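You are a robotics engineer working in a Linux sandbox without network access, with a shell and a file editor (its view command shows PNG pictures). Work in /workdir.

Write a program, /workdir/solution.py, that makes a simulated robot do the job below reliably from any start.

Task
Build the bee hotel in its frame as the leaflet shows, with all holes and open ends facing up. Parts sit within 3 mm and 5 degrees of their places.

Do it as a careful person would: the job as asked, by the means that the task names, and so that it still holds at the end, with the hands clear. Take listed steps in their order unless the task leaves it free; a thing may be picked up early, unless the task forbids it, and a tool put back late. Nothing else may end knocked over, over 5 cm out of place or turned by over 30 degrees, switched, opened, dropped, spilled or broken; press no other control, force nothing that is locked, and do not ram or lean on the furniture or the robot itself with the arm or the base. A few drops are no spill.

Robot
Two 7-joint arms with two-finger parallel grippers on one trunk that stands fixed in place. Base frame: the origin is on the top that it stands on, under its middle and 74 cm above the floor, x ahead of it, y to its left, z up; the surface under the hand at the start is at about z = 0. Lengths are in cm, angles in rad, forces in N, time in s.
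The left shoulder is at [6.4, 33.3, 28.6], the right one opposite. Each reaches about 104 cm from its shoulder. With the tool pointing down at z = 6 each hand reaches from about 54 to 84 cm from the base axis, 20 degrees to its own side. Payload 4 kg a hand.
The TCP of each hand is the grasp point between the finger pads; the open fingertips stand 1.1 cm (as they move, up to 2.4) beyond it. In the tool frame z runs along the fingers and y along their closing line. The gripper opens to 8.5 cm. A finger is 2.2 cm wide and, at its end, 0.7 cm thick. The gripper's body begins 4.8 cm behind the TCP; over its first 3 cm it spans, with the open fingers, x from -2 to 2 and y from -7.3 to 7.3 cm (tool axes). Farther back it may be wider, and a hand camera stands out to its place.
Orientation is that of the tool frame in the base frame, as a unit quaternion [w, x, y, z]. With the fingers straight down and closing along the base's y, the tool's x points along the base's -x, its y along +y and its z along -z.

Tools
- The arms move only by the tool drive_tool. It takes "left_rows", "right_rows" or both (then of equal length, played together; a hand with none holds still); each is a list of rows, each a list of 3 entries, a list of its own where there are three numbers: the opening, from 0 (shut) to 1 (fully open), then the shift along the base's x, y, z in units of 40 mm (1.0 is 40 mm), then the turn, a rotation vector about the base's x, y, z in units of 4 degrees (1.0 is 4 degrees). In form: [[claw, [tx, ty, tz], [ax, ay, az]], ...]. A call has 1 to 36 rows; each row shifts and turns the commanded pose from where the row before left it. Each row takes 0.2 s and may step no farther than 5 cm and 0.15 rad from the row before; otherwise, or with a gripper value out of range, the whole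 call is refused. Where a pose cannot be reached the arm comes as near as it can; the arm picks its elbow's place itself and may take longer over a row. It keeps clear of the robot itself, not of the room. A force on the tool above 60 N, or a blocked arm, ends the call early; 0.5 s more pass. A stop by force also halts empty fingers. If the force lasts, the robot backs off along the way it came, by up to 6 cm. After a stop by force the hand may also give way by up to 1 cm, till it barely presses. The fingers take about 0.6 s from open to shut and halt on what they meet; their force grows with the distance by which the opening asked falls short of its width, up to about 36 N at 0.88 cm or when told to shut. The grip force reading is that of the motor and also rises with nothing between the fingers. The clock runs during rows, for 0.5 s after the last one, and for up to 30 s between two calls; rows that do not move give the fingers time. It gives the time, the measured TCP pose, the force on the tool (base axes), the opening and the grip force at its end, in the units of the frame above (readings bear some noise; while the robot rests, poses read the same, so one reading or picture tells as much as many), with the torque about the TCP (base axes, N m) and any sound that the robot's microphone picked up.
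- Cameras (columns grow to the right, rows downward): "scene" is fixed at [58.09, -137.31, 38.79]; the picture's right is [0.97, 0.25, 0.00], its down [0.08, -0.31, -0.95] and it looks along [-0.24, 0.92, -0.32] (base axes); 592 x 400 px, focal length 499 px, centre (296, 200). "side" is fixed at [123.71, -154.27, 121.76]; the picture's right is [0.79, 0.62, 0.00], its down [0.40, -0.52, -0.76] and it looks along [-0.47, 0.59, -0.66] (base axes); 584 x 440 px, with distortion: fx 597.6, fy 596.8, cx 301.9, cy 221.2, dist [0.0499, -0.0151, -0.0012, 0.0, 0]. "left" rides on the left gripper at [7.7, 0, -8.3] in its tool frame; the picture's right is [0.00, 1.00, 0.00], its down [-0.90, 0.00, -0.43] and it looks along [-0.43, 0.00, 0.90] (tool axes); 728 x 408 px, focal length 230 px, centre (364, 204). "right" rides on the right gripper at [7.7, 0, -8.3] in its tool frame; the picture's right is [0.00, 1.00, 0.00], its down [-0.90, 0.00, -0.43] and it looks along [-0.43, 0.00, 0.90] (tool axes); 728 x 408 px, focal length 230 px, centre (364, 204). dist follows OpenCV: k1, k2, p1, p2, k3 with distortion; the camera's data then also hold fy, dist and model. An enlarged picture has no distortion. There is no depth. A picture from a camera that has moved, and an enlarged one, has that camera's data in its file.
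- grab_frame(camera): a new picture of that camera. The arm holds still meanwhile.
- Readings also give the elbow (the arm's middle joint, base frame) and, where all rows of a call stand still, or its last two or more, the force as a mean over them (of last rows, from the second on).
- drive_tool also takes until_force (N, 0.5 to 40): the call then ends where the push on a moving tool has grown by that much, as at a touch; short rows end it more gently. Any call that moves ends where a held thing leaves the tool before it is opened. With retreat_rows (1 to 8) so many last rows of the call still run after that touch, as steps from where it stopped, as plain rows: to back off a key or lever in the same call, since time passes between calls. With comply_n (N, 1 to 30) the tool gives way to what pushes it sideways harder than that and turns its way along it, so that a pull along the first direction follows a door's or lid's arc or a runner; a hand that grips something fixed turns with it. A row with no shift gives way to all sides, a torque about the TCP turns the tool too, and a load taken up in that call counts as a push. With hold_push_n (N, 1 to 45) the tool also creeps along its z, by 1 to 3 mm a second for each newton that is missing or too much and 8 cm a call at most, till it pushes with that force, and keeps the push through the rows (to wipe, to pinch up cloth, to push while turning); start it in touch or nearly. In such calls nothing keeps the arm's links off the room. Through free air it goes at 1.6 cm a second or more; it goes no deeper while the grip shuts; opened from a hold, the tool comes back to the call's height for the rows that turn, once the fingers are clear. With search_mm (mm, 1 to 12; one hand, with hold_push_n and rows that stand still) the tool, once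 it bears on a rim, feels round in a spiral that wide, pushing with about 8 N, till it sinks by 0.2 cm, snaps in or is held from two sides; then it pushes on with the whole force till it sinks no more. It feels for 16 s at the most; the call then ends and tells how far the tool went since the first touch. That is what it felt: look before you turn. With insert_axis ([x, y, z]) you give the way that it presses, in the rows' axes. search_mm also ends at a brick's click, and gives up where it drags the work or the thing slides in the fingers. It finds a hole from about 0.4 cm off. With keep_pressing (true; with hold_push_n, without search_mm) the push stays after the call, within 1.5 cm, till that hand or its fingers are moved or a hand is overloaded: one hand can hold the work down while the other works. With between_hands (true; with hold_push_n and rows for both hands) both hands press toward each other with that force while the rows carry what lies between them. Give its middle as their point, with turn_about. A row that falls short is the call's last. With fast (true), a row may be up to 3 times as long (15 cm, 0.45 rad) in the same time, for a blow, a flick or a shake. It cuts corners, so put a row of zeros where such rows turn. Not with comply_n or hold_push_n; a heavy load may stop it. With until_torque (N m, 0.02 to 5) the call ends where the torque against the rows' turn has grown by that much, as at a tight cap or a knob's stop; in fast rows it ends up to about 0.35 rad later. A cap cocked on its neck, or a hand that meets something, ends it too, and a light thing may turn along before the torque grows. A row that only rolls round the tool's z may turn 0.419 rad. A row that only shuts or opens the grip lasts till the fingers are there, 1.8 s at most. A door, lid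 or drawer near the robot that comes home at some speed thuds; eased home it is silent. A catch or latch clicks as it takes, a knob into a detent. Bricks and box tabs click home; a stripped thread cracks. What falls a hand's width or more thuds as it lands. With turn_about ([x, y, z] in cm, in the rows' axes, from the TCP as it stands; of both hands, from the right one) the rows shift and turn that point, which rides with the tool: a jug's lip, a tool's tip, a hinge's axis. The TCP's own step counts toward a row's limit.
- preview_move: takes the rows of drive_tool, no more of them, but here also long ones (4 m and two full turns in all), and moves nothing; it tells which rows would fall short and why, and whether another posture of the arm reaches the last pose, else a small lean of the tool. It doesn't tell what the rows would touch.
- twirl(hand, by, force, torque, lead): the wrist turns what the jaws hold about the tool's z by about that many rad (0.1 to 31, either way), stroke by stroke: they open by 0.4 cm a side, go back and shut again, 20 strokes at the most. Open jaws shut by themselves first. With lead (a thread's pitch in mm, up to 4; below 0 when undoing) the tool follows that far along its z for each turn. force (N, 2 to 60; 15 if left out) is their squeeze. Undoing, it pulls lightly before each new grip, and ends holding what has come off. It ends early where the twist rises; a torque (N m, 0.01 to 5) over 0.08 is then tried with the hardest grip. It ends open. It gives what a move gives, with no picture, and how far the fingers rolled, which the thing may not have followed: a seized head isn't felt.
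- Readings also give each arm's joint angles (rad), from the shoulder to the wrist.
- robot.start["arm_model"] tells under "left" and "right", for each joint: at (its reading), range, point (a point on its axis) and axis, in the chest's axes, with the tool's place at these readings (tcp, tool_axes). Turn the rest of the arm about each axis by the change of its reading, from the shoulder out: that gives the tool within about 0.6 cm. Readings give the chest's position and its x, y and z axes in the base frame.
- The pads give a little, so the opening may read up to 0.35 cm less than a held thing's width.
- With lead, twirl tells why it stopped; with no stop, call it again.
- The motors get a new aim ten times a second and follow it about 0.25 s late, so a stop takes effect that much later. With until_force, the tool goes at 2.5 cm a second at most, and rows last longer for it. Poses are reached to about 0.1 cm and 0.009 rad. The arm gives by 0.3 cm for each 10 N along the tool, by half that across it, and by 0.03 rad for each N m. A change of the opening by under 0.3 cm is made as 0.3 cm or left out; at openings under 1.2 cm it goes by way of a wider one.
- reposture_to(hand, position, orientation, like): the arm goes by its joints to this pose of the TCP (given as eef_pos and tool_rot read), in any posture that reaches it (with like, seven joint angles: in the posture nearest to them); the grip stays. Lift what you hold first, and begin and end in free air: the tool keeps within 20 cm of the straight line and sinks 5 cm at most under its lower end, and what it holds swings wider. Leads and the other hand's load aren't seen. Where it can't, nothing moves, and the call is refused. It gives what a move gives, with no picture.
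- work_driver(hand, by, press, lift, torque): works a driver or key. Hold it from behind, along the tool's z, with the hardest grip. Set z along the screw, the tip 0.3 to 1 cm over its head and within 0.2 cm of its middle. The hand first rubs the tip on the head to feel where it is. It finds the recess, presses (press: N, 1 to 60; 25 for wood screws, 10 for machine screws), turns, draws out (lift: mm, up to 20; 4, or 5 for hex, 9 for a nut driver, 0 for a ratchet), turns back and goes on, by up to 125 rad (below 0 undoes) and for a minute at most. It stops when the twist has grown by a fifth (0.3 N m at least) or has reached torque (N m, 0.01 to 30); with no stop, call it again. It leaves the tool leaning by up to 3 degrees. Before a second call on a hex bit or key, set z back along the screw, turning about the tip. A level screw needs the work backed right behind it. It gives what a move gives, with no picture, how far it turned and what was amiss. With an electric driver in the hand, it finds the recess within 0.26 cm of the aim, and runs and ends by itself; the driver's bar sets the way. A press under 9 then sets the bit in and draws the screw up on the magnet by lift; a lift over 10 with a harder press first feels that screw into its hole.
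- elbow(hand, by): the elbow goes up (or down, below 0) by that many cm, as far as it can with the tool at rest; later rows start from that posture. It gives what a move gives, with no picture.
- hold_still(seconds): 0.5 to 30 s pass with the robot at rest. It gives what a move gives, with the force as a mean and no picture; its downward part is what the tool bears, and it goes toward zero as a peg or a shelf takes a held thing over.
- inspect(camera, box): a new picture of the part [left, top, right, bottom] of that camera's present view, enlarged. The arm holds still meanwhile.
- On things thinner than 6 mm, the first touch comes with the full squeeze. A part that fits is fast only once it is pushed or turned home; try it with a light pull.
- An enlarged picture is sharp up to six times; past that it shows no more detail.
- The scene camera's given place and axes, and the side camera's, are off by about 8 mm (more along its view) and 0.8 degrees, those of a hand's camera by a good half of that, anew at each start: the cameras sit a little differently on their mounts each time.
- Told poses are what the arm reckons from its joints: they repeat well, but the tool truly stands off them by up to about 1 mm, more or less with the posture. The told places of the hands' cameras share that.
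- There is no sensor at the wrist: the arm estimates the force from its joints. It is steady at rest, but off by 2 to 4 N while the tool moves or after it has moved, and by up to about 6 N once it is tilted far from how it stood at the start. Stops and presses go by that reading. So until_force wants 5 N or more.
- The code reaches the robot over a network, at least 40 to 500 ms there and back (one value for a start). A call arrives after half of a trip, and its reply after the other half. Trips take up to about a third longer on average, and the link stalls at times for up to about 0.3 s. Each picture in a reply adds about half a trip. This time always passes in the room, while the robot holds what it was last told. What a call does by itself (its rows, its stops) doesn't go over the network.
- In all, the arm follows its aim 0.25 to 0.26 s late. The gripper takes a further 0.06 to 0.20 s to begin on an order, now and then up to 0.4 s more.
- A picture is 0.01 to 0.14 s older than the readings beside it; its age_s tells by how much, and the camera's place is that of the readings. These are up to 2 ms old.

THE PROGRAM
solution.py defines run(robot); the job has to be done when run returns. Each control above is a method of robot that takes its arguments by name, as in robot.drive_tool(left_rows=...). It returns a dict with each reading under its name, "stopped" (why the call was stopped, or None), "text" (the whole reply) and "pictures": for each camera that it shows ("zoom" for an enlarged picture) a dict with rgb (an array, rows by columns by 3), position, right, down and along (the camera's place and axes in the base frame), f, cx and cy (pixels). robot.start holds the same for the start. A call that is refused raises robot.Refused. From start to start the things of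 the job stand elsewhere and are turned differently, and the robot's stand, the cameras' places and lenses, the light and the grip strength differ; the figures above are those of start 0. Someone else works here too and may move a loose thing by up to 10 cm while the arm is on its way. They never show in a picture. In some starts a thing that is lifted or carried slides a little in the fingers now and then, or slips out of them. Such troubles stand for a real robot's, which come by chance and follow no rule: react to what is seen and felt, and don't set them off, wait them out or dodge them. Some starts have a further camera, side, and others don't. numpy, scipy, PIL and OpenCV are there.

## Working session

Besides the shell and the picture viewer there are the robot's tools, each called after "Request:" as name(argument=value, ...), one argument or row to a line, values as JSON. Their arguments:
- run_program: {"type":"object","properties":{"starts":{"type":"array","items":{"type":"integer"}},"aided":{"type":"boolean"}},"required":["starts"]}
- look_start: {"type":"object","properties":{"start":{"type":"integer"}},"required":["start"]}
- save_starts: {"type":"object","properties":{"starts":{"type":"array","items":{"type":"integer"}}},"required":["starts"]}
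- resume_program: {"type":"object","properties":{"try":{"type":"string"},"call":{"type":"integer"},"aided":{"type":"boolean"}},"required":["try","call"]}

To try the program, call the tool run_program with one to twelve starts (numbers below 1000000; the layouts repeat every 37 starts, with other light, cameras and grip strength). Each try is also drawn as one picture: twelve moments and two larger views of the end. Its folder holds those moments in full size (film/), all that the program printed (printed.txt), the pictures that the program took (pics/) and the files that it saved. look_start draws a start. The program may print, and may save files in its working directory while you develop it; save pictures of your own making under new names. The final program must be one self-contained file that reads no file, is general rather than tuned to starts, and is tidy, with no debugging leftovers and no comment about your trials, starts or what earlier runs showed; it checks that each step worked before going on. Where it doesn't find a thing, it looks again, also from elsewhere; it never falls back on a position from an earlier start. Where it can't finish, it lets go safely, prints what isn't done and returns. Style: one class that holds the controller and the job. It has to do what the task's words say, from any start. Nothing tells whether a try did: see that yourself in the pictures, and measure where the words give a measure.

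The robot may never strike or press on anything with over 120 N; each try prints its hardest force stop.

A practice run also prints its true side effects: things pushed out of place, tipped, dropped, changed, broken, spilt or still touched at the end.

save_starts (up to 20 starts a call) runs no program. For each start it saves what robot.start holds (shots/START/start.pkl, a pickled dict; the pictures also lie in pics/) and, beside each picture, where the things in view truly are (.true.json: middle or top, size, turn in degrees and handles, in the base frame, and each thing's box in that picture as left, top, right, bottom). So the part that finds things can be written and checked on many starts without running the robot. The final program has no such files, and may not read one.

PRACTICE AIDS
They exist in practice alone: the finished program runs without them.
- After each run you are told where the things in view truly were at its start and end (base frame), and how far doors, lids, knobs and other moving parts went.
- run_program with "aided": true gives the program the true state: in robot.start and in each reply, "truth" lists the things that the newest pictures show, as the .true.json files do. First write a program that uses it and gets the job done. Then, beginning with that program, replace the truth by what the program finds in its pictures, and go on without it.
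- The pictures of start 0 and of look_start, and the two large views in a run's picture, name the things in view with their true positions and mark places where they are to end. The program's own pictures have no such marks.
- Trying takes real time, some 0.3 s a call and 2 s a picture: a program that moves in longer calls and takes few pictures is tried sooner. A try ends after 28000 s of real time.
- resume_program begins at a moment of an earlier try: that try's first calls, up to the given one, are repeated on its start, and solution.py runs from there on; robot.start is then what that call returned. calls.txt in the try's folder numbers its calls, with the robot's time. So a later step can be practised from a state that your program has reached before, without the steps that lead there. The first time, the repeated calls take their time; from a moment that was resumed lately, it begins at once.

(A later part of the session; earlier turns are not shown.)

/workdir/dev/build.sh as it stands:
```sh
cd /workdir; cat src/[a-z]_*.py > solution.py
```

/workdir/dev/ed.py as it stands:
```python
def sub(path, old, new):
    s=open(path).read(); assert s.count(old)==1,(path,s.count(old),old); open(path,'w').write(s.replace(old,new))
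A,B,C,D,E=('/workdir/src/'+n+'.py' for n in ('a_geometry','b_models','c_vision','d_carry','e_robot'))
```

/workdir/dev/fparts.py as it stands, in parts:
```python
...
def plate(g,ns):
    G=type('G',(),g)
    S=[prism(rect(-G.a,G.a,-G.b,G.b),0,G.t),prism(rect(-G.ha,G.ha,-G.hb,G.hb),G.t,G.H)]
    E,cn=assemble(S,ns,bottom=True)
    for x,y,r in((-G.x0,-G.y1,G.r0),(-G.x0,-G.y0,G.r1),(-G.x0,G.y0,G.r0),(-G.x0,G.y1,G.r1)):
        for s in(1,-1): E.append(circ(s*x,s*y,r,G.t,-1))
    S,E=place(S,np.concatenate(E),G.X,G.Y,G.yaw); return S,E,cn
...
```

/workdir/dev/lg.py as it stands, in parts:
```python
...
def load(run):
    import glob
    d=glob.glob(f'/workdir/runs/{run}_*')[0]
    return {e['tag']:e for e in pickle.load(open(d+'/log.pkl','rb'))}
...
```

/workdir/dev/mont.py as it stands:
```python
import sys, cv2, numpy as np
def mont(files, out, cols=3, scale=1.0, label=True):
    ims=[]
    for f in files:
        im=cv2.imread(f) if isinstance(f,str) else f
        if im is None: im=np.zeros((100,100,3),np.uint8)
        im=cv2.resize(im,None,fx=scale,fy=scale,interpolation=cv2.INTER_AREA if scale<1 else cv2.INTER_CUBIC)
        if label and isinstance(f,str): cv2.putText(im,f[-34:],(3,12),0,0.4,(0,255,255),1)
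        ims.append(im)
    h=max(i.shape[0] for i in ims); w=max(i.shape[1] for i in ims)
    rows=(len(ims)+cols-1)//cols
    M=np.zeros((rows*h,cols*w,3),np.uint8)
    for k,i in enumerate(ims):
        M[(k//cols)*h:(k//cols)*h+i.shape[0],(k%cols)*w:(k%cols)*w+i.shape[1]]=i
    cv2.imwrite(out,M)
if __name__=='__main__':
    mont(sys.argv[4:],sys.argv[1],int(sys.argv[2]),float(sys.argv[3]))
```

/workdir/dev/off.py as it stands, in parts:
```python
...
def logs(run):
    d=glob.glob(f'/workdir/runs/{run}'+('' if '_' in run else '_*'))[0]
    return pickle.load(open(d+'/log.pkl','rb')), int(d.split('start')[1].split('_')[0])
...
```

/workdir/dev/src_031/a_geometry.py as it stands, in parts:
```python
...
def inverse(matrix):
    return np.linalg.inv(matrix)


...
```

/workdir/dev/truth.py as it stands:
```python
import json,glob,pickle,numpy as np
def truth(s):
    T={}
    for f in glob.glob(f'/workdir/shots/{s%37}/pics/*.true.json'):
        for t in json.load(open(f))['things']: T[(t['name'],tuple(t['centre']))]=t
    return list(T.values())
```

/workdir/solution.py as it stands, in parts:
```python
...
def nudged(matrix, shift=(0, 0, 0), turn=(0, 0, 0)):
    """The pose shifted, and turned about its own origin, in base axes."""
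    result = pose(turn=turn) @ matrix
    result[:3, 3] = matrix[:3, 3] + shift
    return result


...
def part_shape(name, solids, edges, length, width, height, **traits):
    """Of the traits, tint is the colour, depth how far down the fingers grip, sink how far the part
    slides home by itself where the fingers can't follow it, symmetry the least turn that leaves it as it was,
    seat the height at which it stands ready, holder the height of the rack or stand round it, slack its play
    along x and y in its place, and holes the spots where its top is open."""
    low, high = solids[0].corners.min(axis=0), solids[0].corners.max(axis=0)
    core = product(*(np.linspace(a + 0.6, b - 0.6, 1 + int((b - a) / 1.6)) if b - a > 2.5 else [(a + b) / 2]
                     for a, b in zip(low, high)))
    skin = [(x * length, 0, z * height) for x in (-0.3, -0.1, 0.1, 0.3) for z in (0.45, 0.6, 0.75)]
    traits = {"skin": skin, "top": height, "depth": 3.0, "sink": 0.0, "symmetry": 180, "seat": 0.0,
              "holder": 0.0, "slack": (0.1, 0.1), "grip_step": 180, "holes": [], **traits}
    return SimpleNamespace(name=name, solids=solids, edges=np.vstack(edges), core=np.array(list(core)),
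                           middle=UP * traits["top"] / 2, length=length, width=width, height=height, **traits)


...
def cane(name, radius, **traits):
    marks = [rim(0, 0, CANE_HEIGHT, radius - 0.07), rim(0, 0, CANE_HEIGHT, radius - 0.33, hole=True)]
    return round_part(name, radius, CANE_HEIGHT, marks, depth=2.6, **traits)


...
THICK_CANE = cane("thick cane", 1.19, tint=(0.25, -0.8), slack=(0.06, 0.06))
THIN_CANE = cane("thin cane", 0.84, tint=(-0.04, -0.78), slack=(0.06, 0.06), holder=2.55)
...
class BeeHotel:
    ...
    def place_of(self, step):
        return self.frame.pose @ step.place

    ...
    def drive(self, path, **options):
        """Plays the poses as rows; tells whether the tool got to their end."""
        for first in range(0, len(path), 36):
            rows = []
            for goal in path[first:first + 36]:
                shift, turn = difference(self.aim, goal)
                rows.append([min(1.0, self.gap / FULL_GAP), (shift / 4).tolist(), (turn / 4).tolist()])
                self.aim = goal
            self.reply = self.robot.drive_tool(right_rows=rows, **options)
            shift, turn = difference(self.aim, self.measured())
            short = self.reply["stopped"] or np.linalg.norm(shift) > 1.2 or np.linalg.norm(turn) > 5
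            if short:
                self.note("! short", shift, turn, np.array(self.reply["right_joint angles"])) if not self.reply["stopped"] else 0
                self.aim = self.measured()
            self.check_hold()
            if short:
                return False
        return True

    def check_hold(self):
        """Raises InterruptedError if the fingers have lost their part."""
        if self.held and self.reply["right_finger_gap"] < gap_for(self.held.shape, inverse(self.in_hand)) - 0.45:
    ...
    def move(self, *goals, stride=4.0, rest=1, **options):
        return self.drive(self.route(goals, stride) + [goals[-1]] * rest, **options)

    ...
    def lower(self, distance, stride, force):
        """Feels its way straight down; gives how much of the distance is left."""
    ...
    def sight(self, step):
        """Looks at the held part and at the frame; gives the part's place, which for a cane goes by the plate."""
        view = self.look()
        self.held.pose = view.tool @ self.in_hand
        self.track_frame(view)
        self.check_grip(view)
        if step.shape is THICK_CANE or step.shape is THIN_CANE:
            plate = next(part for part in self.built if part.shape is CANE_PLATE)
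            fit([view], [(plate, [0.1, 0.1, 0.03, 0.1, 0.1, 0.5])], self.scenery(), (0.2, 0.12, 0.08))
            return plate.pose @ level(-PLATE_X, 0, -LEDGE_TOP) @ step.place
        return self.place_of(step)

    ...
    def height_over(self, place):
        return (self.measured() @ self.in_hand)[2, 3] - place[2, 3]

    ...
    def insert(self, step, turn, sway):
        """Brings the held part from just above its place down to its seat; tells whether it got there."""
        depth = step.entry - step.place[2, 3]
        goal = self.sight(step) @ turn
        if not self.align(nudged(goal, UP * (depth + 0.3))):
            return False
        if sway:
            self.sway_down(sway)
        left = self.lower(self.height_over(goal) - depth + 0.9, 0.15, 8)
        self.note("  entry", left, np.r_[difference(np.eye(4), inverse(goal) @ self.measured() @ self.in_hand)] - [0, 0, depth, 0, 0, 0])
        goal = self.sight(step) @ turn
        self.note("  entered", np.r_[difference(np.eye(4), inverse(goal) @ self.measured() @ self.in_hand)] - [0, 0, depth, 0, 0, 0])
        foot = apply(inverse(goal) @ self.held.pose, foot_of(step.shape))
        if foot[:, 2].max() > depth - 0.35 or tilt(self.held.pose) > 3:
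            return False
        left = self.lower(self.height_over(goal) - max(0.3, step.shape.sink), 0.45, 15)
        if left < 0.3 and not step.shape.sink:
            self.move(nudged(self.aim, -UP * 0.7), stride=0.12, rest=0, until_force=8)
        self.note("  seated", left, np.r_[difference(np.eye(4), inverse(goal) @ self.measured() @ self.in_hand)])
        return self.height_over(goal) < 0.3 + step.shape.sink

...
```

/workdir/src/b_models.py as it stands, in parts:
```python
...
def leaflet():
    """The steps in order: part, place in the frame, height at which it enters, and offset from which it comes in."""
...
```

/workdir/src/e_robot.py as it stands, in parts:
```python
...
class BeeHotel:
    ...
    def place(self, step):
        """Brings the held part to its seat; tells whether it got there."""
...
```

```bash
cd /workdir/dev && cat > t49.py <<'E'
from off import *
import sys
allr=[]
for s in sys.argv[1:]:
    L,_=logs(s); T=pickle.load(open(f'/workdir/runs/{s}/trace.pkl','rb'))
    print(s)
    for k in range(8,16):
        es=[e for e in L if e['tag']==f'step{k}' and e['held']]
        e=[e for e in L if e['tag']==f'step{k}'][-1]; ih=es[-1]['held'][1]; F=e['frame']; st=leaflet()[k]
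        P=[p for n,p in e['built'] if n=='cane plate'][0]; d=(inverse(F@leaflet()[7].place)@P)[:2,3]
        tr=[t for t in T if t[0]==f'step{k}'][-6:-1]
        out=[];row=[]
        for t in tr:
            tool=es[-1]['tool'].copy(); tool[:3,3]=t[4]
            c=inverse(F)@tool@ih; lam=(6.0-c[2,3])/c[2,2]; lam=max(lam,0)
            p=(c[:3,3]+lam*c[:3,2]-st.place[:3,3])
            out.append('z%.1f(%5.2f %5.2f)'%(c[2,3],*p[:2])); row+=list(p[:2]-d)
        allr.append(row)
        print('  ',k,'plate(%5.2f %5.2f)'%tuple(d),*out)
print(np.mean(allr,0),np.std(allr,0))
E
python t49.py 032_start120 032_start121 032_start124; python t49.py 032_start12{0,1,2,3,4,6,7,8,9} | tail -1
```

```text
032_start120
   8 plate(-0.02  0.02) z6.9(-0.06  0.01) z5.7(-0.03  0.05) z1.6(-0.05  0.00) z1.2(-0.01 -0.06) z1.2(-0.05 -0.02)
   9 plate( 0.02  0.03) z7.0(-0.02  0.07) z5.7( 0.02  0.02) z1.7(-0.01 -0.02) z1.3( 0.04  0.01) z1.2( 0.03  0.02)
   10 plate( 0.05  0.02) z7.0( 0.07  0.05) z5.8( 0.06  0.11) z1.7( 0.07  0.03) z1.3( 0.09  0.03) z1.3( 0.08  0.04)
   11 plate( 0.10  0.03) z6.9( 0.01  0.01) z5.7(-0.01  0.06) z1.5(-0.01  0.03) z1.2( 0.00  0.02) z1.2( 0.00  0.02)
   12 plate( 0.09  0.04) z7.0( 0.11  0.06) z5.8( 0.08  0.09) z1.6( 0.08  0.09) z1.2( 0.10 -0.02) z1.2( 0.10 -0.02)
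   13 plate( 0.12  0.06) z7.0( 0.07  0.08) z5.7( 0.12  0.11) z1.6( 0.14  0.01) z1.2( 0.14  0.03) z1.2( 0.15  0.03)
   14 plate( 0.14  0.02) z7.0( 0.09  0.08) z5.7( 0.10  0.07) z1.6( 0.12  0.01) z1.2( 0.11  0.06) z1.2( 0.12  0.05)
   15 plate( 0.26  0.03) z7.0( 0.26  0.01) z5.9( 0.23  0.03) z1.7( 0.24  0.05) z1.2( 0.28  0.01) z1.2( 0.29  0.02)
032_start121
   8 plate( 0.02  0.04) z6.9( 0.02  0.08) z5.6( 0.02  0.06) z1.6(-0.01  0.08) z1.3(-0.01  0.09) z1.3(-0.00  0.09)
   9 plate( 0.10  0.07) z6.9( 0.11  0.08) z5.7( 0.10  0.06) z1.7( 0.11  0.04) z1.3( 0.09  0.00) z1.3( 0.08  0.00)
   10 plate( 0.06  0.09) z7.0( 0.08  0.08) z5.8( 0.12  0.13) z1.8( 0.11  0.15) z1.3( 0.12  0.14) z1.3( 0.12  0.14)
   11 plate( 0.03 -0.02) z7.0(-0.00 -0.00) z5.8( 0.03 -0.04) z1.7( 0.04  0.01) z1.3( 0.07 -0.03) z1.3( 0.06 -0.02)
   12 plate(-0.10  0.02) z7.0(-0.03  0.03) z5.9(-0.04  0.02) z1.8(-0.04 -0.05) z1.2(-0.03 -0.05) z1.2(-0.04 -0.04)
   13 plate( 0.03  0.01) z7.1( 0.01  0.01) z5.8( 0.03 -0.01) z1.7( 0.02  0.01) z1.2( 0.02 -0.00) z1.2(-0.01  0.01)
   14 plate( 0.20  0.06) z6.4( 0.10  0.02) z5.8( 0.13  0.06) z1.6( 0.08  0.05) z1.3( 0.14  0.01) z1.3( 0.12  0.03)
   15 plate( 0.20 -0.01) z6.9( 0.12 -0.01) z5.9( 0.17 -0.04) z1.6( 0.17 -0.02) z1.3( 0.16  0.00) z1.3( 0.14  0.00)
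032_start124
   8 plate( 0.07  0.05) z6.8( 0.10  0.06) z5.7( 0.06  0.11) z1.5( 0.04  0.05) z1.2( 0.04  0.02) z1.2( 0.05  0.03)
   9 plate( 0.10  0.03) z7.0( 0.07  0.05) z5.8( 0.07  0.09) z1.7( 0.04  0.05) z1.2( 0.08  0.10) z1.2( 0.09  0.10)
   10 plate( 0.14  0.08) z7.0( 0.05  0.08) z5.7( 0.05  0.07) z1.7( 0.08  0.06) z1.3( 0.09  0.05) z1.2( 0.10  0.05)
   11 plate( 0.18  0.04) z7.0( 0.16  0.07) z5.7( 0.18  0.04) z1.6( 0.18  0.03) z1.3( 0.21  0.04) z1.3( 0.20  0.06)
   12 plate( 0.16  0.00) z7.0( 0.17  0.03) z5.8( 0.19  0.05) z1.7( 0.24  0.04) z1.1( 0.23 -0.01) z1.1( 0.23 -0.03)
   13 plate( 0.18 -0.03) z7.0( 0.21 -0.00) z5.8( 0.17 -0.02) z1.6( 0.12  0.00) z1.2( 0.20  0.01) z1.2( 0.19  0.01)
   14 plate( 0.17  0.01) z6.9( 0.22 -0.01) z5.7( 0.19  0.10) z1.6( 0.19  0.05) z1.2( 0.25  0.05) z1.2( 0.23  0.05)
   15 plate( 0.21 -0.01) z7.0( 0.18  0.03) z5.8( 0.11  0.08) z1.6( 0.06  0.02) z1.2( 0.14  0.02) z1.2( 0.13  0.03)
[-0.015  0.012 -0.013  0.026 -0.019  0.003  0.002 -0.007 -0.004 -0.002] [0.044 0.024 0.042 0.035 0.052 0.032 0.046 0.041 0.047 0.038]
[-0.011  0.01  -0.015  0.012 -0.02   0.001  0.009 -0.011 -0.001 -0.007] [0.047 0.033 0.049 0.041 0.049 0.032 0.05  0.036 0.049 0.036]
```

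```bash
cd /workdir/dev && cp -r ../src src_032 && python - <<'E'
from ed import *
sub(E,'''        """Brings the held part from just above its place down to its seat; tells whether it got there."""
''','''        """Brings the held part from just above its place down to its seat; tells whether it got there.
        A cane, once it is in its hole, draws the loose plate back to the middle."""
''')
sub(E,'''            return False
        left = self.lower(self.height_over(goal) - max(0.3, step.shape.sink), 0.45, 15)
''','''            return False
        if step.shape.cane:
            self.move(nudged(self.aim, (self.place_of(step) - goal)[:3, 3] * (1, 1, 0)), rest=0)
        left = self.lower(self.height_over(goal) - max(0.3, step.shape.sink), 0.45, 15)
''')
sub(E,"if step.shape is THICK_CANE or step.shape is THIN_CANE:","if step.shape.cane:")
sub(B,'''"holder": 0.0, "slack": (0.1, 0.1), "grip_step": 180, "holes": [], **traits}''','''"holder": 0.0, "slack": (0.1, 0.1), "grip_step": 180, "holes": [], "cane": False, **traits}''')
sub(B,"marks, depth=2.6, **traits)","marks, depth=2.6, cane=True, **traits)")
E
sh build.sh; cd ..; python -c "import solution"; grep -n "cane\b" solution.py | head
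```

```text
219:              "holder": 0.0, "slack": (0.1, 0.1), "grip_step": 180, "holes": [], "cane": False, **traits}
258:    return part_shape("cane plate", solids, edges, 5.89, 1.14, 3.37, skin=skin, top=PLATE_THICKNESS, **traits)
261:def cane(name, radius, **traits):
263:    return round_part(name, radius, CANE_HEIGHT, marks, depth=2.6, cane=True, **traits)
281:THICK_CANE = cane("thick cane", 1.19, tint=(0.25, -0.8), slack=(0.06, 0.06))
282:THIN_CANE = cane("thin cane", 0.84, tint=(-0.04, -0.78), slack=(0.06, 0.06), holder=2.55)
1713:        """Looks at the held part and at the frame; gives the part's place, which for a cane goes by the plate."""
1718:        if step.shape.cane:
1763:        A cane, once it is in its hole, draws the loose plate back to the middle."""
1777:        if step.shape.cane:
```

Request:
run_program(
  starts=[185,186,187,188,189,190,191,192,193,194],
)

```text
start 185: the program ran to its end; ended at 1311 s after 670 calls; force stops 0; side effects: none; picture: runs/036_start185/film.png
truly, at the start (base frame, cm): grooved shelf board middle [41.5, -79.0, 3.6], turned 90.0 degrees; plain shelf board middle [36.5, -79.0, 3.6], turned 90.0 degrees; divider board middle [46.5, -83.7, 3.6], turned 90.0 degrees; drilled block middle [17.6, -18.2, 3.7], turned 24.0 degrees; roof board middle [31.5, -79.0, 5.0], turned 90.0 degrees; divider board middle [46.5, -74.3, 3.6], turned 90.0 degrees; drilled block middle [18.5, -42.2, 3.7], turned -82.0 degrees; roof board middle [26.5, -79.0, 5.0], turned 90.0 degrees; lacewing block middle [49.0, -19.5, 3.7], turned -154.0 degrees; cane plate middle [55.7, -80.1, 1.7], turned 87.0 degrees; thick bamboo cane middle [42.2, -29.8, 4.5], turned -79.0 degrees; thin bamboo cane middle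 [29.0, -29.5, 4.5], turned 90.0 degrees; thin bamboo cane middle [35.0, -23.7, 4.5], turned 90.0 degrees; thick bamboo cane middle [24.3, -19.0, 4.5], turned -38.0 degrees; thick bamboo cane middle [58.9, -10.7, 4.5], turned 53.0 degrees; thin bamboo cane middle [29.0, -17.9, 4.5], turned 90.0 degrees
truly, at the end (base frame, cm): grooved shelf board middle [46.4, -49.0, 4.2], turned 90.0 degrees; plain shelf board middle [37.8, -49.0, 4.2], turned 90.0 degrees; divider board middle [49.4, -46.0, 4.2], turned 180.0 degrees; drilled block middle [49.4, -54.8, 4.9], turned -90.0 degrees; roof board middle [33.1, -55.4, 5.6], turned 125.0 degrees; divider board middle [49.3, -51.9, 4.2], turned 180.0 degrees; drilled block middle [49.4, -43.1, 4.9], turned -90.0 degrees; roof board middle [33.0, -42.6, 5.6], turned -125.0 degrees; lacewing block middle [49.4, -48.9, 4.9], turned 90.0 degrees; cane plate middle [42.2, -49.0, 7.3], turned 90.0 degrees; thick bamboo cane middle [40.3, -51.8, 5.7], turned -154.0 degrees; thin bamboo cane middle [40.3, -46.2, 5.7], turned -15.0 degrees; thin bamboo cane middle [44.0, -51.7, 5.7], turned -15.0 degrees; thick bamboo cane middle [44.0, -46.2, 5.7], turned -158.0 degrees; thick bamboo cane middle [40.3, -42.7, 5.7], turned 8.0 degrees; thin bamboo cane middle [40.3, -55.3, 5.7], turned 15.0 degrees
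the divider slipped out of the fingers; looking for it
the lacewing block slipped out of the fingers; looking for it
The bee hotel is built.

start 186: the program ran to its end; ended at 1253 s after 641 calls; force stops 0; side effects: none; picture: runs/036_start186/film.png
truly, at the start (base frame, cm): grooved shelf board middle [41.5, -79.0, 3.6], turned 90.0 degrees; plain shelf board middle [36.5, -79.0, 3.6], turned 90.0 degrees; divider board middle [46.5, -83.7, 3.6], turned 90.0 degrees; drilled block middle [22.4, -41.8, 3.7], turned -54.0 degrees; roof board middle [31.5, -79.0, 5.0], turned 90.0 degrees; divider board middle [46.5, -74.3, 3.6], turned 90.0 degrees; drilled block middle [42.9, -17.5, 3.7], turned -143.0 degrees; roof board middle [26.5, -79.0, 5.0], turned 90.0 degrees; lacewing block middle [18.8, -24.5, 3.7], turned -101.0 degrees; cane plate middle [55.9, -72.7, 1.7], turned 91.0 degrees; thick bamboo cane middle [13.9, -42.9, 4.5], turned -22.0 degrees; thin bamboo cane middle [29.0, -29.5, 4.5], turned 90.0 degrees; thin bamboo cane middle [35.0, -23.7, 4.5], turned 90.0 degrees; thick bamboo cane middle [60.6, -15.6, 4.5], turned 109.0 degrees; thick bamboo cane middle [52.9, -19.4, 4.5], turned -109.0 degrees; thin bamboo cane middle [29.0, -17.9, 4.5], turned 90.0 degrees
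truly, at the end (base frame, cm): grooved shelf board middle [46.4, -48.8, 4.2], turned 90.0 degrees; plain shelf board middle [37.8, -48.9, 4.2], turned 90.0 degrees; divider board middle [49.4, -45.9, 4.2], turned -180.0 degrees; drilled block middle [49.4, -42.9, 4.9], turned -90.0 degrees; roof board middle [33.1, -55.4, 5.6], turned 125.0 degrees; divider board middle [49.4, -51.8, 4.2], turned 180.0 degrees; drilled block middle [49.5, -54.7, 4.9], turned 90.0 degrees; roof board middle [33.0, -42.5, 5.6], turned -125.0 degrees; lacewing block middle [49.4, -48.9, 4.9], turned 90.0 degrees; cane plate middle [42.1, -48.9, 7.3], turned 90.0 degrees; thick bamboo cane middle [44.0, -55.2, 5.7], turned 54.0 degrees; thin bamboo cane middle [40.3, -46.2, 5.7], turned -15.0 degrees; thin bamboo cane middle [44.0, -51.7, 5.7], turned -15.0 degrees; thick bamboo cane middle [44.0, -46.1, 5.7], turned 5.0 degrees; thick bamboo cane middle [40.3, -51.7, 5.7], turned 162.0 degrees; thin bamboo cane middle [40.3, -55.3, 5.7], turned 15.0 degrees
The bee hotel is built.

start 187: the program ran to its end; ended at 1556 s after 436 calls; force stops 0; side effects: wj bees block2 on the floor; picture: runs/036_start187/film.png
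truly, at the start (base frame, cm): grooved shelf board middle [31.5, -79.0, 3.6], turned 90.0 degrees; plain shelf board middle [26.5, -79.0, 3.6], turned 90.0 degrees; divider board middle [36.5, -83.7, 3.6], turned 90.0 degrees; drilled block middle [15.4, -2.6, 3.7], turned -135.0 degrees; roof board middle [21.5, -79.0, 5.0], turned 90.0 degrees; divider board middle [36.5, -74.3, 3.6], turned 90.0 degrees; drilled block middle [35.6, -30.2, 3.7], turned -88.0 degrees; roof board middle [16.5, -79.0, 5.0], turned 90.0 degrees; lacewing block middle [35.7, -22.4, 3.7], turned -126.0 degrees; cane plate middle [45.6, -74.3, 1.7], turned -94.0 degrees; thick bamboo cane middle [15.0, -11.9, 4.5], turned 11.0 degrees; thin bamboo cane middle [19.0, -29.5, 4.5], turned 90.0 degrees; thin bamboo cane middle [25.0, -23.7, 4.5], turned 90.0 degrees; thick bamboo cane middle [31.8, -8.3, 4.5], turned -127.0 degrees; thick bamboo cane middle [46.8, -26.4, 4.5], turned 171.0 degrees; thin bamboo cane middle [19.0, -17.9, 4.5], turned 90.0 degrees
truly, at the end (base frame, cm): grooved shelf board middle [36.3, -48.9, 4.2], turned 90.0 degrees; plain shelf board middle [27.8, -48.9, 4.2], turned 90.0 degrees; divider board middle [39.3, -46.0, 4.2], turned -180.0 degrees; drilled block middle [39.3, -54.7, 4.9], turned -180.0 degrees; roof board middle [21.5, -79.0, 5.0], turned 90.0 degrees; divider board middle [39.4, -51.9, 4.2], turned -179.0 degrees; drilled block middle [81.5, -69.8, -71.6], turned 90.0 degrees; roof board middle [16.5, -79.0, 5.0], turned 90.0 degrees; lacewing block middle [35.7, -22.4, 3.7], turned -126.0 degrees; cane plate middle [45.6, -74.3, 1.7], turned -94.0 degrees; thick bamboo cane middle [15.0, -11.9, 4.5], turned 11.0 degrees; thin bamboo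 cane middle [19.0, -29.5, 4.5], turned 90.0 degrees; thin bamboo cane middle [25.0, -23.7, 4.5], turned 90.0 degrees; thick bamboo cane middle [31.8, -8.3, 4.5], turned -127.0 degrees; thick bamboo cane middle [46.8, -26.4, 4.5], turned 171.0 degrees; thin bamboo cane middle [19.0, -17.9, 4.5], turned 90.0 degrees
the drilled block slipped out of the fingers; looking for it
Stopping: the drilled block was not found
Not done: drilled block, lacewing block, cane plate, thick cane, thick cane, thick cane, thick cane, thin cane, thin cane, thin cane, thin cane, log, roof board, roof board

start 188: the program ran to its end; ended at 1200 s after 625 calls; force stops 0; side effects: none; picture: runs/036_start188/film.png
truly, at the start (base frame, cm): grooved shelf board middle [41.5, -79.0, 3.6], turned 90.0 degrees; plain shelf board middle [36.5, -79.0, 3.6], turned 90.0 degrees; divider board middle [46.5, -83.7, 3.6], turned 90.0 degrees; drilled block middle [15.4, -36.4, 3.7], turned -127.0 degrees; roof board middle [31.5, -79.0, 5.0], turned 90.0 degrees; divider board middle [46.5, -74.3, 3.6], turned 90.0 degrees; drilled block middle [23.1, -16.5, 3.7], turned 95.0 degrees; roof board middle [26.5, -79.0, 5.0], turned 90.0 degrees; lacewing block middle [44.1, -0.9, 3.7], turned 153.0 degrees; cane plate middle [55.7, -84.7, 1.7], turned -97.0 degrees; thick bamboo cane middle [20.1, -59.3, 4.5], turned -57.0 degrees; thin bamboo cane middle [29.0, -29.5, 4.5], turned 90.0 degrees; thin bamboo cane middle [35.0, -23.7, 4.5], turned 90.0 degrees; thick bamboo cane middle [42.4, -19.1, 4.5], turned 113.0 degrees; thick bamboo cane middle [48.9, -31.2, 4.5], turned 149.0 degrees; thin bamboo cane middle [29.0, -17.9, 4.5], turned 90.0 degrees
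truly, at the end (base frame, cm): grooved shelf board middle [46.4, -49.1, 4.2], turned 90.0 degrees; plain shelf board middle [37.7, -49.0, 4.2], turned 90.0 degrees; divider board middle [49.4, -46.2, 4.2], turned -180.0 degrees; drilled block middle [49.4, -43.2, 4.9], turned -90.0 degrees; roof board middle [32.9, -55.4, 5.6], turned 125.0 degrees; divider board middle [49.4, -52.1, 4.2], turned -180.0 degrees; drilled block middle [49.4, -55.0, 4.9], turned 90.0 degrees; roof board middle [33.1, -42.6, 5.6], turned -125.0 degrees; lacewing block middle [49.3, -49.2, 4.9], turned 90.0 degrees; cane plate middle [42.1, -49.1, 7.3], turned -90.0 degrees; thick bamboo cane middle [40.3, -42.8, 5.7], turned -87.0 degrees; thin bamboo cane middle [40.2, -46.3, 5.7], turned -15.0 degrees; thin bamboo cane middle [43.9, -51.9, 5.7], turned -15.0 degrees; thick bamboo cane middle [43.9, -46.3, 5.7], turned 8.0 degrees; thick bamboo cane middle [40.3, -51.9, 5.7], turned 74.0 degrees; thin bamboo cane middle [40.2, -55.5, 5.7], turned 15.0 degrees
The bee hotel is built.

start 189: the program ran to its end; ended at 1186 s after 641 calls; force stops 0; side effects: none; picture: runs/036_start189/film.png
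truly, at the start (base frame, cm): grooved shelf board middle [41.5, -79.0, 3.6], turned 90.0 degrees; plain shelf board middle [36.5, -79.0, 3.6], turned 90.0 degrees; divider board middle [46.5, -83.7, 3.6], turned 90.0 degrees; drilled block middle [42.8, -23.6, 3.7], turned -2.0 degrees; roof board middle [31.5, -79.0, 5.0], turned 90.0 degrees; divider board middle [46.5, -74.3, 3.6], turned 90.0 degrees; drilled block middle [41.4, -15.5, 3.7], turned -138.0 degrees; roof board middle [26.5, -79.0, 5.0], turned 90.0 degrees; lacewing block middle [20.2, -12.5, 3.7], turned 171.0 degrees; cane plate middle [56.6, -74.2, 1.7], turned 91.0 degrees; thick bamboo cane middle [52.7, -21.8, 4.5], turned 62.0 degrees; thin bamboo cane middle [29.0, -29.5, 4.5], turned 90.0 degrees; thin bamboo cane middle [35.0, -23.7, 4.5], turned 90.0 degrees; thick bamboo cane middle [13.8, -33.1, 4.5], turned -112.0 degrees; thick bamboo cane middle [54.6, -33.4, 4.5], turned 99.0 degrees; thin bamboo cane middle [29.0, -17.9, 4.5], turned 90.0 degrees
truly, at the end (base frame, cm): grooved shelf board middle [46.4, -48.9, 4.2], turned 90.0 degrees; plain shelf board middle [37.8, -48.9, 4.2], turned 90.0 degrees; divider board middle [49.4, -46.0, 4.2], turned 180.0 degrees; drilled block middle [49.4, -43.0, 4.9], turned -180.0 degrees; roof board middle [33.0, -55.3, 5.6], turned 125.0 degrees; divider board middle [49.4, -51.9, 4.2], turned 180.0 degrees; drilled block middle [49.3, -54.8, 4.9], turned -90.0 degrees; roof board middle [33.0, -42.6, 5.6], turned -125.0 degrees; lacewing block middle [49.4, -49.1, 4.9], turned 90.0 degrees; cane plate middle [42.0, -48.9, 7.3], turned 90.0 degrees; thick bamboo cane middle [40.2, -42.6, 5.7], turned 47.0 degrees; thin bamboo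 cane middle [40.2, -46.0, 5.7], turned -15.0 degrees; thin bamboo cane middle [44.0, -51.8, 5.7], turned -15.0 degrees; thick bamboo cane middle [43.9, -55.3, 5.7], turned -157.0 degrees; thick bamboo cane middle [43.9, -46.0, 5.7], turned 9.0 degrees; thin bamboo cane middle [40.2, -55.2, 5.7], turned -75.0 degrees
The bee hotel is built.

start 190: the program ran to its end; ended at 1229 s after 652 calls; force stops 0; side effects: none; picture: runs/036_start190/film.png
truly, at the start (base frame, cm): grooved shelf board middle [41.5, -79.0, 3.6], turned 90.0 degrees; plain shelf board middle [36.5, -79.0, 3.6], turned 90.0 degrees; divider board middle [46.5, -83.7, 3.6], turned 90.0 degrees; drilled block middle [46.0, -23.7, 3.7], turned -127.0 degrees; roof board middle [31.5, -79.0, 5.0], turned 90.0 degrees; divider board middle [46.5, -74.3, 3.6], turned 90.0 degrees; drilled block middle [24.0, -3.4, 3.7], turned -126.0 degrees; roof board middle [26.5, -79.0, 5.0], turned 90.0 degrees; lacewing block middle [41.4, -14.4, 3.7], turned -46.0 degrees; cane plate middle [57.4, -79.2, 1.7], turned -92.0 degrees; thick bamboo cane middle [57.4, -38.6, 4.5], turned -79.0 degrees; thin bamboo cane middle [29.0, -29.5, 4.5], turned 90.0 degrees; thin bamboo cane middle [35.0, -23.7, 4.5], turned 90.0 degrees; thick bamboo cane middle [38.6, -3.2, 4.5], turned 143.0 degrees; thick bamboo cane middle [23.6, -38.2, 4.5], turned 82.0 degrees; thin bamboo cane middle [29.0, -17.9, 4.5], turned 90.0 degrees
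truly, at the end (base frame, cm): grooved shelf board middle [46.2, -49.1, 4.2], turned 90.0 degrees; plain shelf board middle [37.6, -49.2, 4.2], turned 90.0 degrees; divider board middle [49.2, -46.2, 4.2], turned -179.0 degrees; drilled block middle [49.2, -55.0, 4.9], turned -90.0 degrees; roof board middle [32.8, -55.6, 5.6], turned 125.0 degrees; divider board middle [49.3, -52.0, 4.2], turned -180.0 degrees; drilled block middle [49.2, -43.2, 4.9], turned 90.0 degrees; roof board middle [32.8, -42.8, 5.6], turned -125.0 degrees; lacewing block middle [49.3, -49.1, 4.9], turned -90.0 degrees; cane plate middle [41.9, -49.2, 7.3], turned -90.0 degrees; thick bamboo cane middle [40.1, -51.9, 5.7], turned -154.0 degrees; thin bamboo cane middle [40.0, -46.3, 5.7], turned -11.0 degrees; thin bamboo cane middle [43.7, -51.9, 5.7], turned -14.0 degrees; thick bamboo cane middle [43.7, -46.3, 5.7], turned 8.0 degrees; thick bamboo cane middle [43.8, -55.4, 5.7], turned 116.0 degrees; thin bamboo cane middle [40.1, -55.5, 5.7], turned 15.0 degrees
The bee hotel is built.

start 191: the program ran to its end; ended at 1317 s after 659 calls; force stops 0; side effects: none; picture: runs/036_start191/film.png
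truly, at the start (base frame, cm): grooved shelf board middle [36.5, -84.0, 3.6], turned 90.0 degrees; plain shelf board middle [31.5, -84.0, 3.6], turned 90.0 degrees; divider board middle [41.5, -88.7, 3.6], turned 90.0 degrees; drilled block middle [17.6, -33.2, 3.7], turned 79.0 degrees; roof board middle [26.5, -84.0, 5.0], turned 90.0 degrees; divider board middle [41.5, -79.3, 3.6], turned 90.0 degrees; drilled block middle [34.6, -6.6, 3.7], turned -67.0 degrees; roof board middle [21.5, -84.0, 5.0], turned 90.0 degrees; lacewing block middle [11.6, -21.1, 3.7], turned -120.0 degrees; cane plate middle [51.5, -77.6, 1.7], turned 99.0 degrees; thick bamboo cane middle [15.4, -42.4, 4.5], turned -160.0 degrees; thin bamboo cane middle [24.0, -34.5, 4.5], turned 90.0 degrees; thin bamboo cane middle [30.0, -28.7, 4.5], turned 90.0 degrees; thick bamboo cane middle [34.0, -34.0, 4.5], turned -135.0 degrees; thick bamboo cane middle [40.0, -25.8, 4.5], turned -64.0 degrees; thin bamboo cane middle [24.0, -22.9, 4.5], turned 90.0 degrees
truly, at the end (base frame, cm): grooved shelf board middle [41.3, -54.1, 4.2], turned 90.0 degrees; plain shelf board middle [32.8, -54.1, 4.2], turned 90.0 degrees; divider board middle [44.4, -51.1, 4.2], turned -180.0 degrees; drilled block middle [44.3, -48.2, 4.9], turned 90.0 degrees; roof board middle [28.0, -60.5, 5.6], turned 125.0 degrees; divider board middle [44.3, -57.0, 4.2], turned -180.0 degrees; drilled block middle [44.2, -59.9, 4.9], turned -90.0 degrees; roof board middle [28.0, -47.6, 5.6], turned -125.0 degrees; lacewing block middle [44.3, -53.9, 4.9], turned 91.0 degrees; cane plate middle [37.0, -54.1, 7.3], turned 89.0 degrees; thick bamboo cane middle [38.9, -60.3, 5.7], turned -85.0 degrees; thin bamboo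 cane middle [39.0, -47.8, 5.7], turned -1.0 degrees; thin bamboo cane middle [35.2, -51.3, 5.7], turned -15.0 degrees; thick bamboo cane middle [35.2, -56.9, 5.7], turned 149.0 degrees; thick bamboo cane middle [39.0, -51.3, 5.7], turned -170.0 degrees; thin bamboo cane middle [35.2, -60.4, 5.7], turned -75.0 degrees
The bee hotel is built.

start 192: the program ran to its end; ended at 1387 s after 668 calls; force stops 0; side effects: none; picture: runs/036_start192/film.png
truly, at the start (base frame, cm): grooved shelf board middle [41.5, -79.0, 3.6], turned 90.0 degrees; plain shelf board middle [36.5, -79.0, 3.6], turned 90.0 degrees; divider board middle [46.5, -83.7, 3.6], turned 90.0 degrees; drilled block middle [58.1, -39.4, 3.7], turned 52.0 degrees; roof board middle [31.5, -79.0, 5.0], turned 90.0 degrees; divider board middle [46.5, -74.3, 3.6], turned 90.0 degrees; drilled block middle [19.5, -24.1, 3.7], turned -31.0 degrees; roof board middle [26.5, -79.0, 5.0], turned 90.0 degrees; lacewing block middle [41.2, -20.6, 3.7], turned -102.0 degrees; cane plate middle [55.6, -82.6, 1.7], turned 96.0 degrees; thick bamboo cane middle [35.0, -7.9, 4.5], turned -16.0 degrees; thin bamboo cane middle [29.0, -29.5, 4.5], turned 90.0 degrees; thin bamboo cane middle [35.0, -23.7, 4.5], turned 90.0 degrees; thick bamboo cane middle [43.9, -9.2, 4.5], turned 57.0 degrees; thick bamboo cane middle [12.5, -28.6, 4.5], turned -166.0 degrees; thin bamboo cane middle [29.0, -17.9, 4.5], turned 90.0 degrees
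truly, at the end (base frame, cm): grooved shelf board middle [46.4, -49.0, 4.2], turned 90.0 degrees; plain shelf board middle [37.8, -48.9, 4.2], turned 90.0 degrees; divider board middle [49.5, -46.1, 4.2], turned -180.0 degrees; drilled block middle [49.4, -54.9, 4.9], turned 90.0 degrees; roof board middle [33.1, -55.4, 5.6], turned 125.0 degrees; divider board middle [49.4, -51.9, 4.2], turned 180.0 degrees; drilled block middle [49.4, -43.1, 4.9], turned -90.0 degrees; roof board middle [33.0, -42.5, 5.6], turned -125.0 degrees; lacewing block middle [49.4, -49.0, 4.9], turned 90.0 degrees; cane plate middle [42.2, -48.9, 7.3], turned 90.0 degrees; thick bamboo cane middle [44.0, -46.2, 5.7], turned 168.0 degrees; thin bamboo cane middle [40.3, -46.2, 5.7], turned -14.0 degrees; thin bamboo cane middle [44.0, -51.8, 5.7], turned -15.0 degrees; thick bamboo cane middle [40.3, -51.8, 5.7], turned -44.0 degrees; thick bamboo cane middle [44.0, -55.3, 5.7], turned 119.0 degrees; thin bamboo cane middle [40.3, -55.3, 5.7], turned 15.0 degrees
The bee hotel is built.

start 193: the program ran to its end; ended at 1377 s after 708 calls; force stops 0; side effects: none; picture: runs/036_start193/film.png
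truly, at the start (base frame, cm): grooved shelf board middle [41.5, -79.0, 3.6], turned 90.0 degrees; plain shelf board middle [36.5, -79.0, 3.6], turned 90.0 degrees; divider board middle [46.5, -83.7, 3.6], turned 90.0 degrees; drilled block middle [57.6, -37.9, 3.7], turned -77.0 degrees; roof board middle [31.5, -79.0, 5.0], turned 90.0 degrees; divider board middle [46.5, -74.3, 3.6], turned 90.0 degrees; drilled block middle [42.7, -2.7, 3.7], turned 152.0 degrees; roof board middle [26.5, -79.0, 5.0], turned 90.0 degrees; lacewing block middle [16.9, -21.7, 3.7], turned 96.0 degrees; cane plate middle [54.9, -74.8, 1.7], turned -109.0 degrees; thick bamboo cane middle [38.9, -26.5, 4.5], turned 177.0 degrees; thin bamboo cane middle [29.0, -29.5, 4.5], turned 90.0 degrees; thin bamboo cane middle [35.0, -23.7, 4.5], turned 90.0 degrees; thick bamboo cane middle [10.1, -39.9, 4.5], turned 9.0 degrees; thick bamboo cane middle [23.1, -24.7, 4.5], turned 119.0 degrees; thin bamboo cane middle [29.0, -17.9, 4.5], turned 90.0 degrees
truly, at the end (base frame, cm): grooved shelf board middle [46.3, -48.9, 4.2], turned 90.0 degrees; plain shelf board middle [37.8, -48.9, 4.2], turned 90.0 degrees; divider board middle [49.3, -45.9, 4.2], turned -180.0 degrees; drilled block middle [49.4, -54.8, 4.9], turned -90.0 degrees; roof board middle [33.0, -55.3, 5.6], turned 125.0 degrees; divider board middle [49.4, -51.9, 4.2], turned -180.0 degrees; drilled block middle [49.3, -43.0, 4.9], turned 91.0 degrees; roof board middle [33.0, -42.6, 5.6], turned -125.0 degrees; lacewing block middle [49.4, -48.8, 4.9], turned -90.0 degrees; cane plate middle [42.1, -48.9, 7.3], turned -89.0 degrees; thick bamboo cane middle [40.3, -51.7, 5.7], turned 102.0 degrees; thin bamboo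 cane middle [40.3, -46.1, 5.7], turned -15.0 degrees; thin bamboo cane middle [43.9, -51.8, 5.7], turned -15.0 degrees; thick bamboo cane middle [44.0, -55.2, 5.7], turned 100.0 degrees; thick bamboo cane middle [43.9, -46.1, 5.7], turned -1.0 degrees; thin bamboo cane middle [40.3, -55.2, 5.7], turned 15.0 degrees
The bee hotel is built.

start 194: the program ran to its end; ended at 1169 s after 623 calls; force stops 0; side effects: none; picture: runs/036_start194/film.png
truly, at the start (base frame, cm): grooved shelf board middle [31.5, -79.0, 3.6], turned 90.0 degrees; plain shelf board middle [26.5, -79.0, 3.6], turned 90.0 degrees; divider board middle [36.5, -83.7, 3.6], turned 90.0 degrees; drilled block middle [42.4, -13.7, 3.7], turned 28.0 degrees; roof board middle [21.5, -79.0, 5.0], turned 90.0 degrees; divider board middle [36.5, -74.3, 3.6], turned 90.0 degrees; drilled block middle [47.9, -38.2, 3.7], turned 114.0 degrees; roof board middle [16.5, -79.0, 5.0], turned 90.0 degrees; lacewing block middle [35.3, -30.5, 3.7], turned 0.0 degrees; cane plate middle [45.6, -82.5, 1.7], turned 80.0 degrees; thick bamboo cane middle [13.6, -26.5, 4.5], turned -70.0 degrees; thin bamboo cane middle [19.0, -29.5, 4.5], turned 90.0 degrees; thin bamboo cane middle [25.0, -23.7, 4.5], turned 90.0 degrees; thick bamboo cane middle [30.8, -20.1, 4.5], turned -66.0 degrees; thick bamboo cane middle [34.7, -4.9, 4.5], turned 13.0 degrees; thin bamboo cane middle [19.0, -17.9, 4.5], turned 90.0 degrees
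truly, at the end (base frame, cm): grooved shelf board middle [36.3, -48.9, 4.2], turned 90.0 degrees; plain shelf board middle [27.8, -49.0, 4.2], turned 90.0 degrees; divider board middle [39.3, -46.0, 4.2], turned -180.0 degrees; drilled block middle [39.3, -43.0, 4.9], turned -90.0 degrees; roof board middle [23.0, -55.5, 5.6], turned 125.0 degrees; divider board middle [39.3, -51.8, 4.2], turned -180.0 degrees; drilled block middle [39.3, -54.9, 4.9], turned 90.0 degrees; roof board middle [22.9, -42.6, 5.6], turned 55.0 degrees; lacewing block middle [39.3, -48.9, 4.9], turned -90.0 degrees; cane plate middle [32.0, -49.0, 7.3], turned 90.0 degrees; thick bamboo cane middle [33.9, -55.3, 5.7], turned -91.0 degrees; thin bamboo cane middle [33.9, -42.7, 5.7], turned -15.0 degrees; thin bamboo cane middle [33.9, -51.8, 5.7], turned -30.0 degrees; thick bamboo cane middle [30.2, -51.8, 5.7], turned -172.0 degrees; thick bamboo cane middle [33.9, -46.1, 5.7], turned -124.0 degrees; thin bamboo cane middle [30.2, -55.3, 5.7], turned 0.0 degrees
The bee hotel is built.
```

```bash
cd /workdir/dev && python rep.py 036; sed -n '/== step 5/,$p' ../runs/036_start187/notes.txt | cut -c1-170 | head -30
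```

```text
##### 185
0  in hand [-0.23 0.02 -0. -0.38 -2.49 -0.24] (0.99,75) (0.97,176) #22
2  in hand [ 0.06 0.03 0.46 -0.11 -0.3 -0.19] (1.00,57) (0.77,74) SLID #48
2  entry 0.83 [-0.05 0.02 -0.07 -0.18 0.42 -0.2 ] #54
2  lost in path of 11 foot [ 49.53 -52.01 3.66] #62
2 LOST OST [ 49.48 -51.92   9.57] #62
2 STOP stopped in row 2 (right hand): the held thing left the tool; the commanded pose is now the measured one #62
2 ! found in place #66
5 ! unwind [ 1.17 0.21 1.83 2.36 -0.27 0.86 -2.24] #96
5  in hand [ 0.1 0.02 0.31 -0.14 -0.98 0.25] (0.94,183) (0.99,105) SLID #106
6  lost in path of 53 foot [ 56.98 -47.02 4.25] #113
6 LOST ST [ 56.98 -46.98  11.35] #113
6  gone log [ 0.16 -0.29 0. ] (0.36,123) #128
15  in hand [ 0.46 0.01 1.02 -0.04 0.79 -0. ] (0.91,69) (0.94,53) SLID #248
18 ! unwind [ 0.55 0.78 1.72 1.98 -0.78 1.38 -1.72] #295
##### 186
0  entry 0.81 [-0. -0.05 -0.09 -0.24 -0.11 -0.06] #20
12  in hand [ 0.31 0.01 -0.18 -0.35 0.73 0. ] (0.93,70) (0.87,58) #192
##### 187
3  in hand [ 0.08 -0.03 0.41 0.22 0.13 0.24] (0.98,65) (1.00,63) SLID #55
4  lost in path of 62 foot [ 47.01 -50.95 7.53] #68
4 LOST OST [ 46.99 -50.98  14.56] #68
4  search 37.00 drilled block #84
4 ! unwind [-0.34 0.93 -1.47 1.62 0.93 1.45 0.65] #87
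4 ! unwind [-1.33 0.29 -2. 2.11 0.29 1.17 0.99] #92
4  search 44.00 drilled block #100
4 ! unwind [ 0.02 0.96 -1.51 1.62 0.97 1.49 0.61] #107
4  search 30.00 drilled block #116
4 ! unwind [-1.01 0.26 -1.61 2.24 0.32 0.93 0.98] #120
4 ! unwind [-0.64 0.18 -1.66 2.22 0.22 0.95 1.11] #124
5  search 37.00 drilled block #151
5 ! unwind [-0.01 1.03 -1.61 1.61 1.03 1.58 0.57] #158
5  search 44.00 drilled block #167
5 ! unwind [-0.72 0.14 -1.63 2.23 0.18 0.93 1.18] #171
5 ! unwind [-2.46 -0.57 -1.32 1.93 -0.56 1.4 -0.76] #181
5  search 30.00 drilled block #183
5 ! unwind [ 0.08 0.97 -1.52 1.61 0.97 1.51 0.62] #190
5 FAILED RuntimeError('the drilled block was not found') #191
##### 188
5 ! unwind [ 1.42 0.64 2.21 2.47 -0.55 1.14 -1.64] #83
7  in hand [-0.05 -0. 0.06 0.23 -0.5 0.08] (0.70,252) (0.97,319) #115
7  in hand [-0. 0.05 -0.13 -2.25 -0.47 0.1 ] (0.93,230) (0.76,271) SLID #123
10  in hand [-0.42 -0.06 0.17 -0.03 -1.67 0.01] (0.87,85) (0.74,72) #158
##### 189
7  in hand [-0.03 -0.1 0. 1.44 0.01 -0.79] (0.73,237) (0.73,262) #121
7  in hand [-0.03 0.02 -0.47 0.5 0.26 -0.06] (0.92,246) (0.93,302) SLID #123
13  in hand [ 0.08 0. -0.12 0.01 -0.49 0. ] (0.74,63) (0.87,69) #199
14  in hand [ 0.31 0.01 -0.11 -0.01 0.98 -0. ] (0.89,62) (1.00,34) #212
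##### 190
None  search 37.00 #20
2  in hand [ 0.11 -0.04 1.18 -0.36 -0.42 -0.01] (0.72,65) (0.98,65) SLID #50
4  in hand [-0.05 -0.15 1.28 0.53 0.33 -0.17] (0.94,190) (0.88,165) SLID #78
5  in hand [ 0.57 -0.15 -0.37 0.33 1.67 -0.13] (0.67,186) (0.80,171) SLID #91
5  in hand [ 0.4 -0.23 -0.05 0.7 0.5 -0.15] (0.60,189) (0.85,190) #93
7  in hand [-0.05 0.03 0.12 -1.52 -0.58 0.9 ] (0.74,232) (0.63,228) #127
7  in hand [-0.03 -0.09 -0.45 -0.5 0.28 -0.17] (0.94,247) (0.94,329) SLID #129
11  in hand [-0.47 -0.05 1.18 -0.08 -2.13 0.02] (0.81,85) (0.87,64) SLID #173
12  in hand [-0.56 -0.04 0.24 -0.04 -0.63 0. ] (0.65,69) (0.98,52) SLID #184
12  in hand [ 0. -0.1 0.03 0.04 0.55 0.01] (0.71,66) (0.87,47) #190
13  in hand [-0.32 -0.05 0.14 -0.22 -1.43 0. ] (0.89,69) (0.84,61) #201
14  in hand [ 0.76 -0.18 -0.08 0.6 4.19 -0.03] (0.81,67) (0.61,61) SLID #216
14  in hand [ 0.04 -0.12 -0.11 0.25 -0.67 -0. ] (0.85,65) (0.87,35) SLID #218
16  seen log [-0.21 -0.1 0. ] (0.53,123) #246
16 ! take failed [-0.13 -0.12 0.01] #246
16 ! unwind [-0.47 0.94 -1.47 1.62 0.94 1.47 0.64] #249
16  seen log [0.07 0.05 0. ] (0.74,123) #251
16  seen log [-0.18 0.06 0. ] (0.61,123) #252
16  in hand [-0.05 -0.12 0.09 0.18 0.45 -0.07] (0.70,112) (0.67,87) #254
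##### 191
0  entry 0.77 [-0.01 -0.08 -0.13 -0.18 0.01 0.12] #20
7  in hand [ 0.03 -0.01 0.08 0.26 -0.03 0.01] (0.37,259) (0.87,301) #117
18 ! unwind [ 0.38 0.5 1.51 2.02 -0.56 1.15 -1.77] #278
##### 192
5  in hand [ 0.01 -0.04 0.44 0.32 -1.48 0.43] (0.92,189) (0.91,126) SLID #85
14  entry 0.93 [ 0.07 -0.04 0.03 -0.1 0.09 0.01] #212
17  entry 0.90 [-0.03 0. 0. 0.36 0.14 0.1 ] #259
18  entry 0.76 [ 0.07 0.04 -0.14 0.02 0.1 -0.08] #280
##### 193
None  search 37.00 thick cane #20
0 ! unwind [-1.61 0. -1.41 2.24 0. 0.91 1.4 ] #24
0  in hand [-0.13 0.03 -0.06 -0.66 -2.79 0.04] (0.95,75) (0.90,185) #34
0  entry 0.73 [-0.06 -0.02 -0.17 -0.22 -0.05 -0.11] #38
11  in hand [-0.05 0.03 -0.1 -0.31 -2.42 0.21] (0.93,85) (0.92,54) #187
14  in hand [ 0. -0.01 -0.07 -0.27 -0.62 -0. ] (0.97,69) (1.00,37) SLID #234
##### 194
2  in hand [ 0.07 0.01 0.51 -0.02 0.07 -0.15] (0.95,65) (0.97,78) SLID #44
9  in hand [-1.2 -0.01 1.23 -0.03 -4.4 -0. ] (0.90,84) (0.75,73) SLID #131
13  in hand [ 0.04 -0. -0.13 -0.1 -0.38 0.01] (0.74,60) (0.94,53) #185
14  entry 0.91 [ 0.03 0.03 0.01 0.16 -0.05 -0.13] #204
18  in hand [-0.37 0.01 0.03 -0.03 -0.05 -0.11] (0.87,130) (0.97,136) #258
== step 5 t 1047.80 #143
  search 37.00 drilled block #151
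  locate drilled block [ 24.33 -28.32   4.24] [ 0.93 -0.01 -0.37] 0.56 #151
  locate drilled block [ 24.71 -19.8    5.06] [ 0.8 -0.  -0.6] 0.49 #155
! unwind [-0.01  1.03 -1.61  1.61  1.03  1.58  0.57] #158
  locate drilled block [ 24.21 -19.52   4.61] [ 0.95 -0.   -0.3 ] 0.51 #159
  search 44.00 drilled block #167
  locate drilled block [ 25.05 -19.52   5.45] [ 0.85 -0.   -0.53] 0.60 #167
  locate drilled block [ 24.21 -19.02   4.55] [ 0.95 -0.01 -0.3 ] 0.49 #171
! unwind [-0.72  0.14 -1.63  2.23  0.18  0.93  1.18] #171
  locate drilled block [ 24.28 -18.88   4.91] [ 0.97  0.02 -0.24] 0.50 #175
! unwind [-2.46 -0.57 -1.32  1.93 -0.56  1.4  -0.76] #181
  search 30.00 drilled block #183
  locate drilled block [ 24.24 -28.61   4.43] [ 0.97 -0.   -0.24] 0.52 #183
  locate drilled block [ 25.48 -16.41   5.1 ] [-0.    0.99 -0.1 ] 0.44 #187
! unwind [ 0.08  0.97 -1.52  1.61  0.97  1.51  0.62] #190
  locate drilled block [ 25.46 -16.28   4.95] [-0.03  0.99 -0.14] 0.50 #191
FAILED RuntimeError('the drilled block was not found') #191
```

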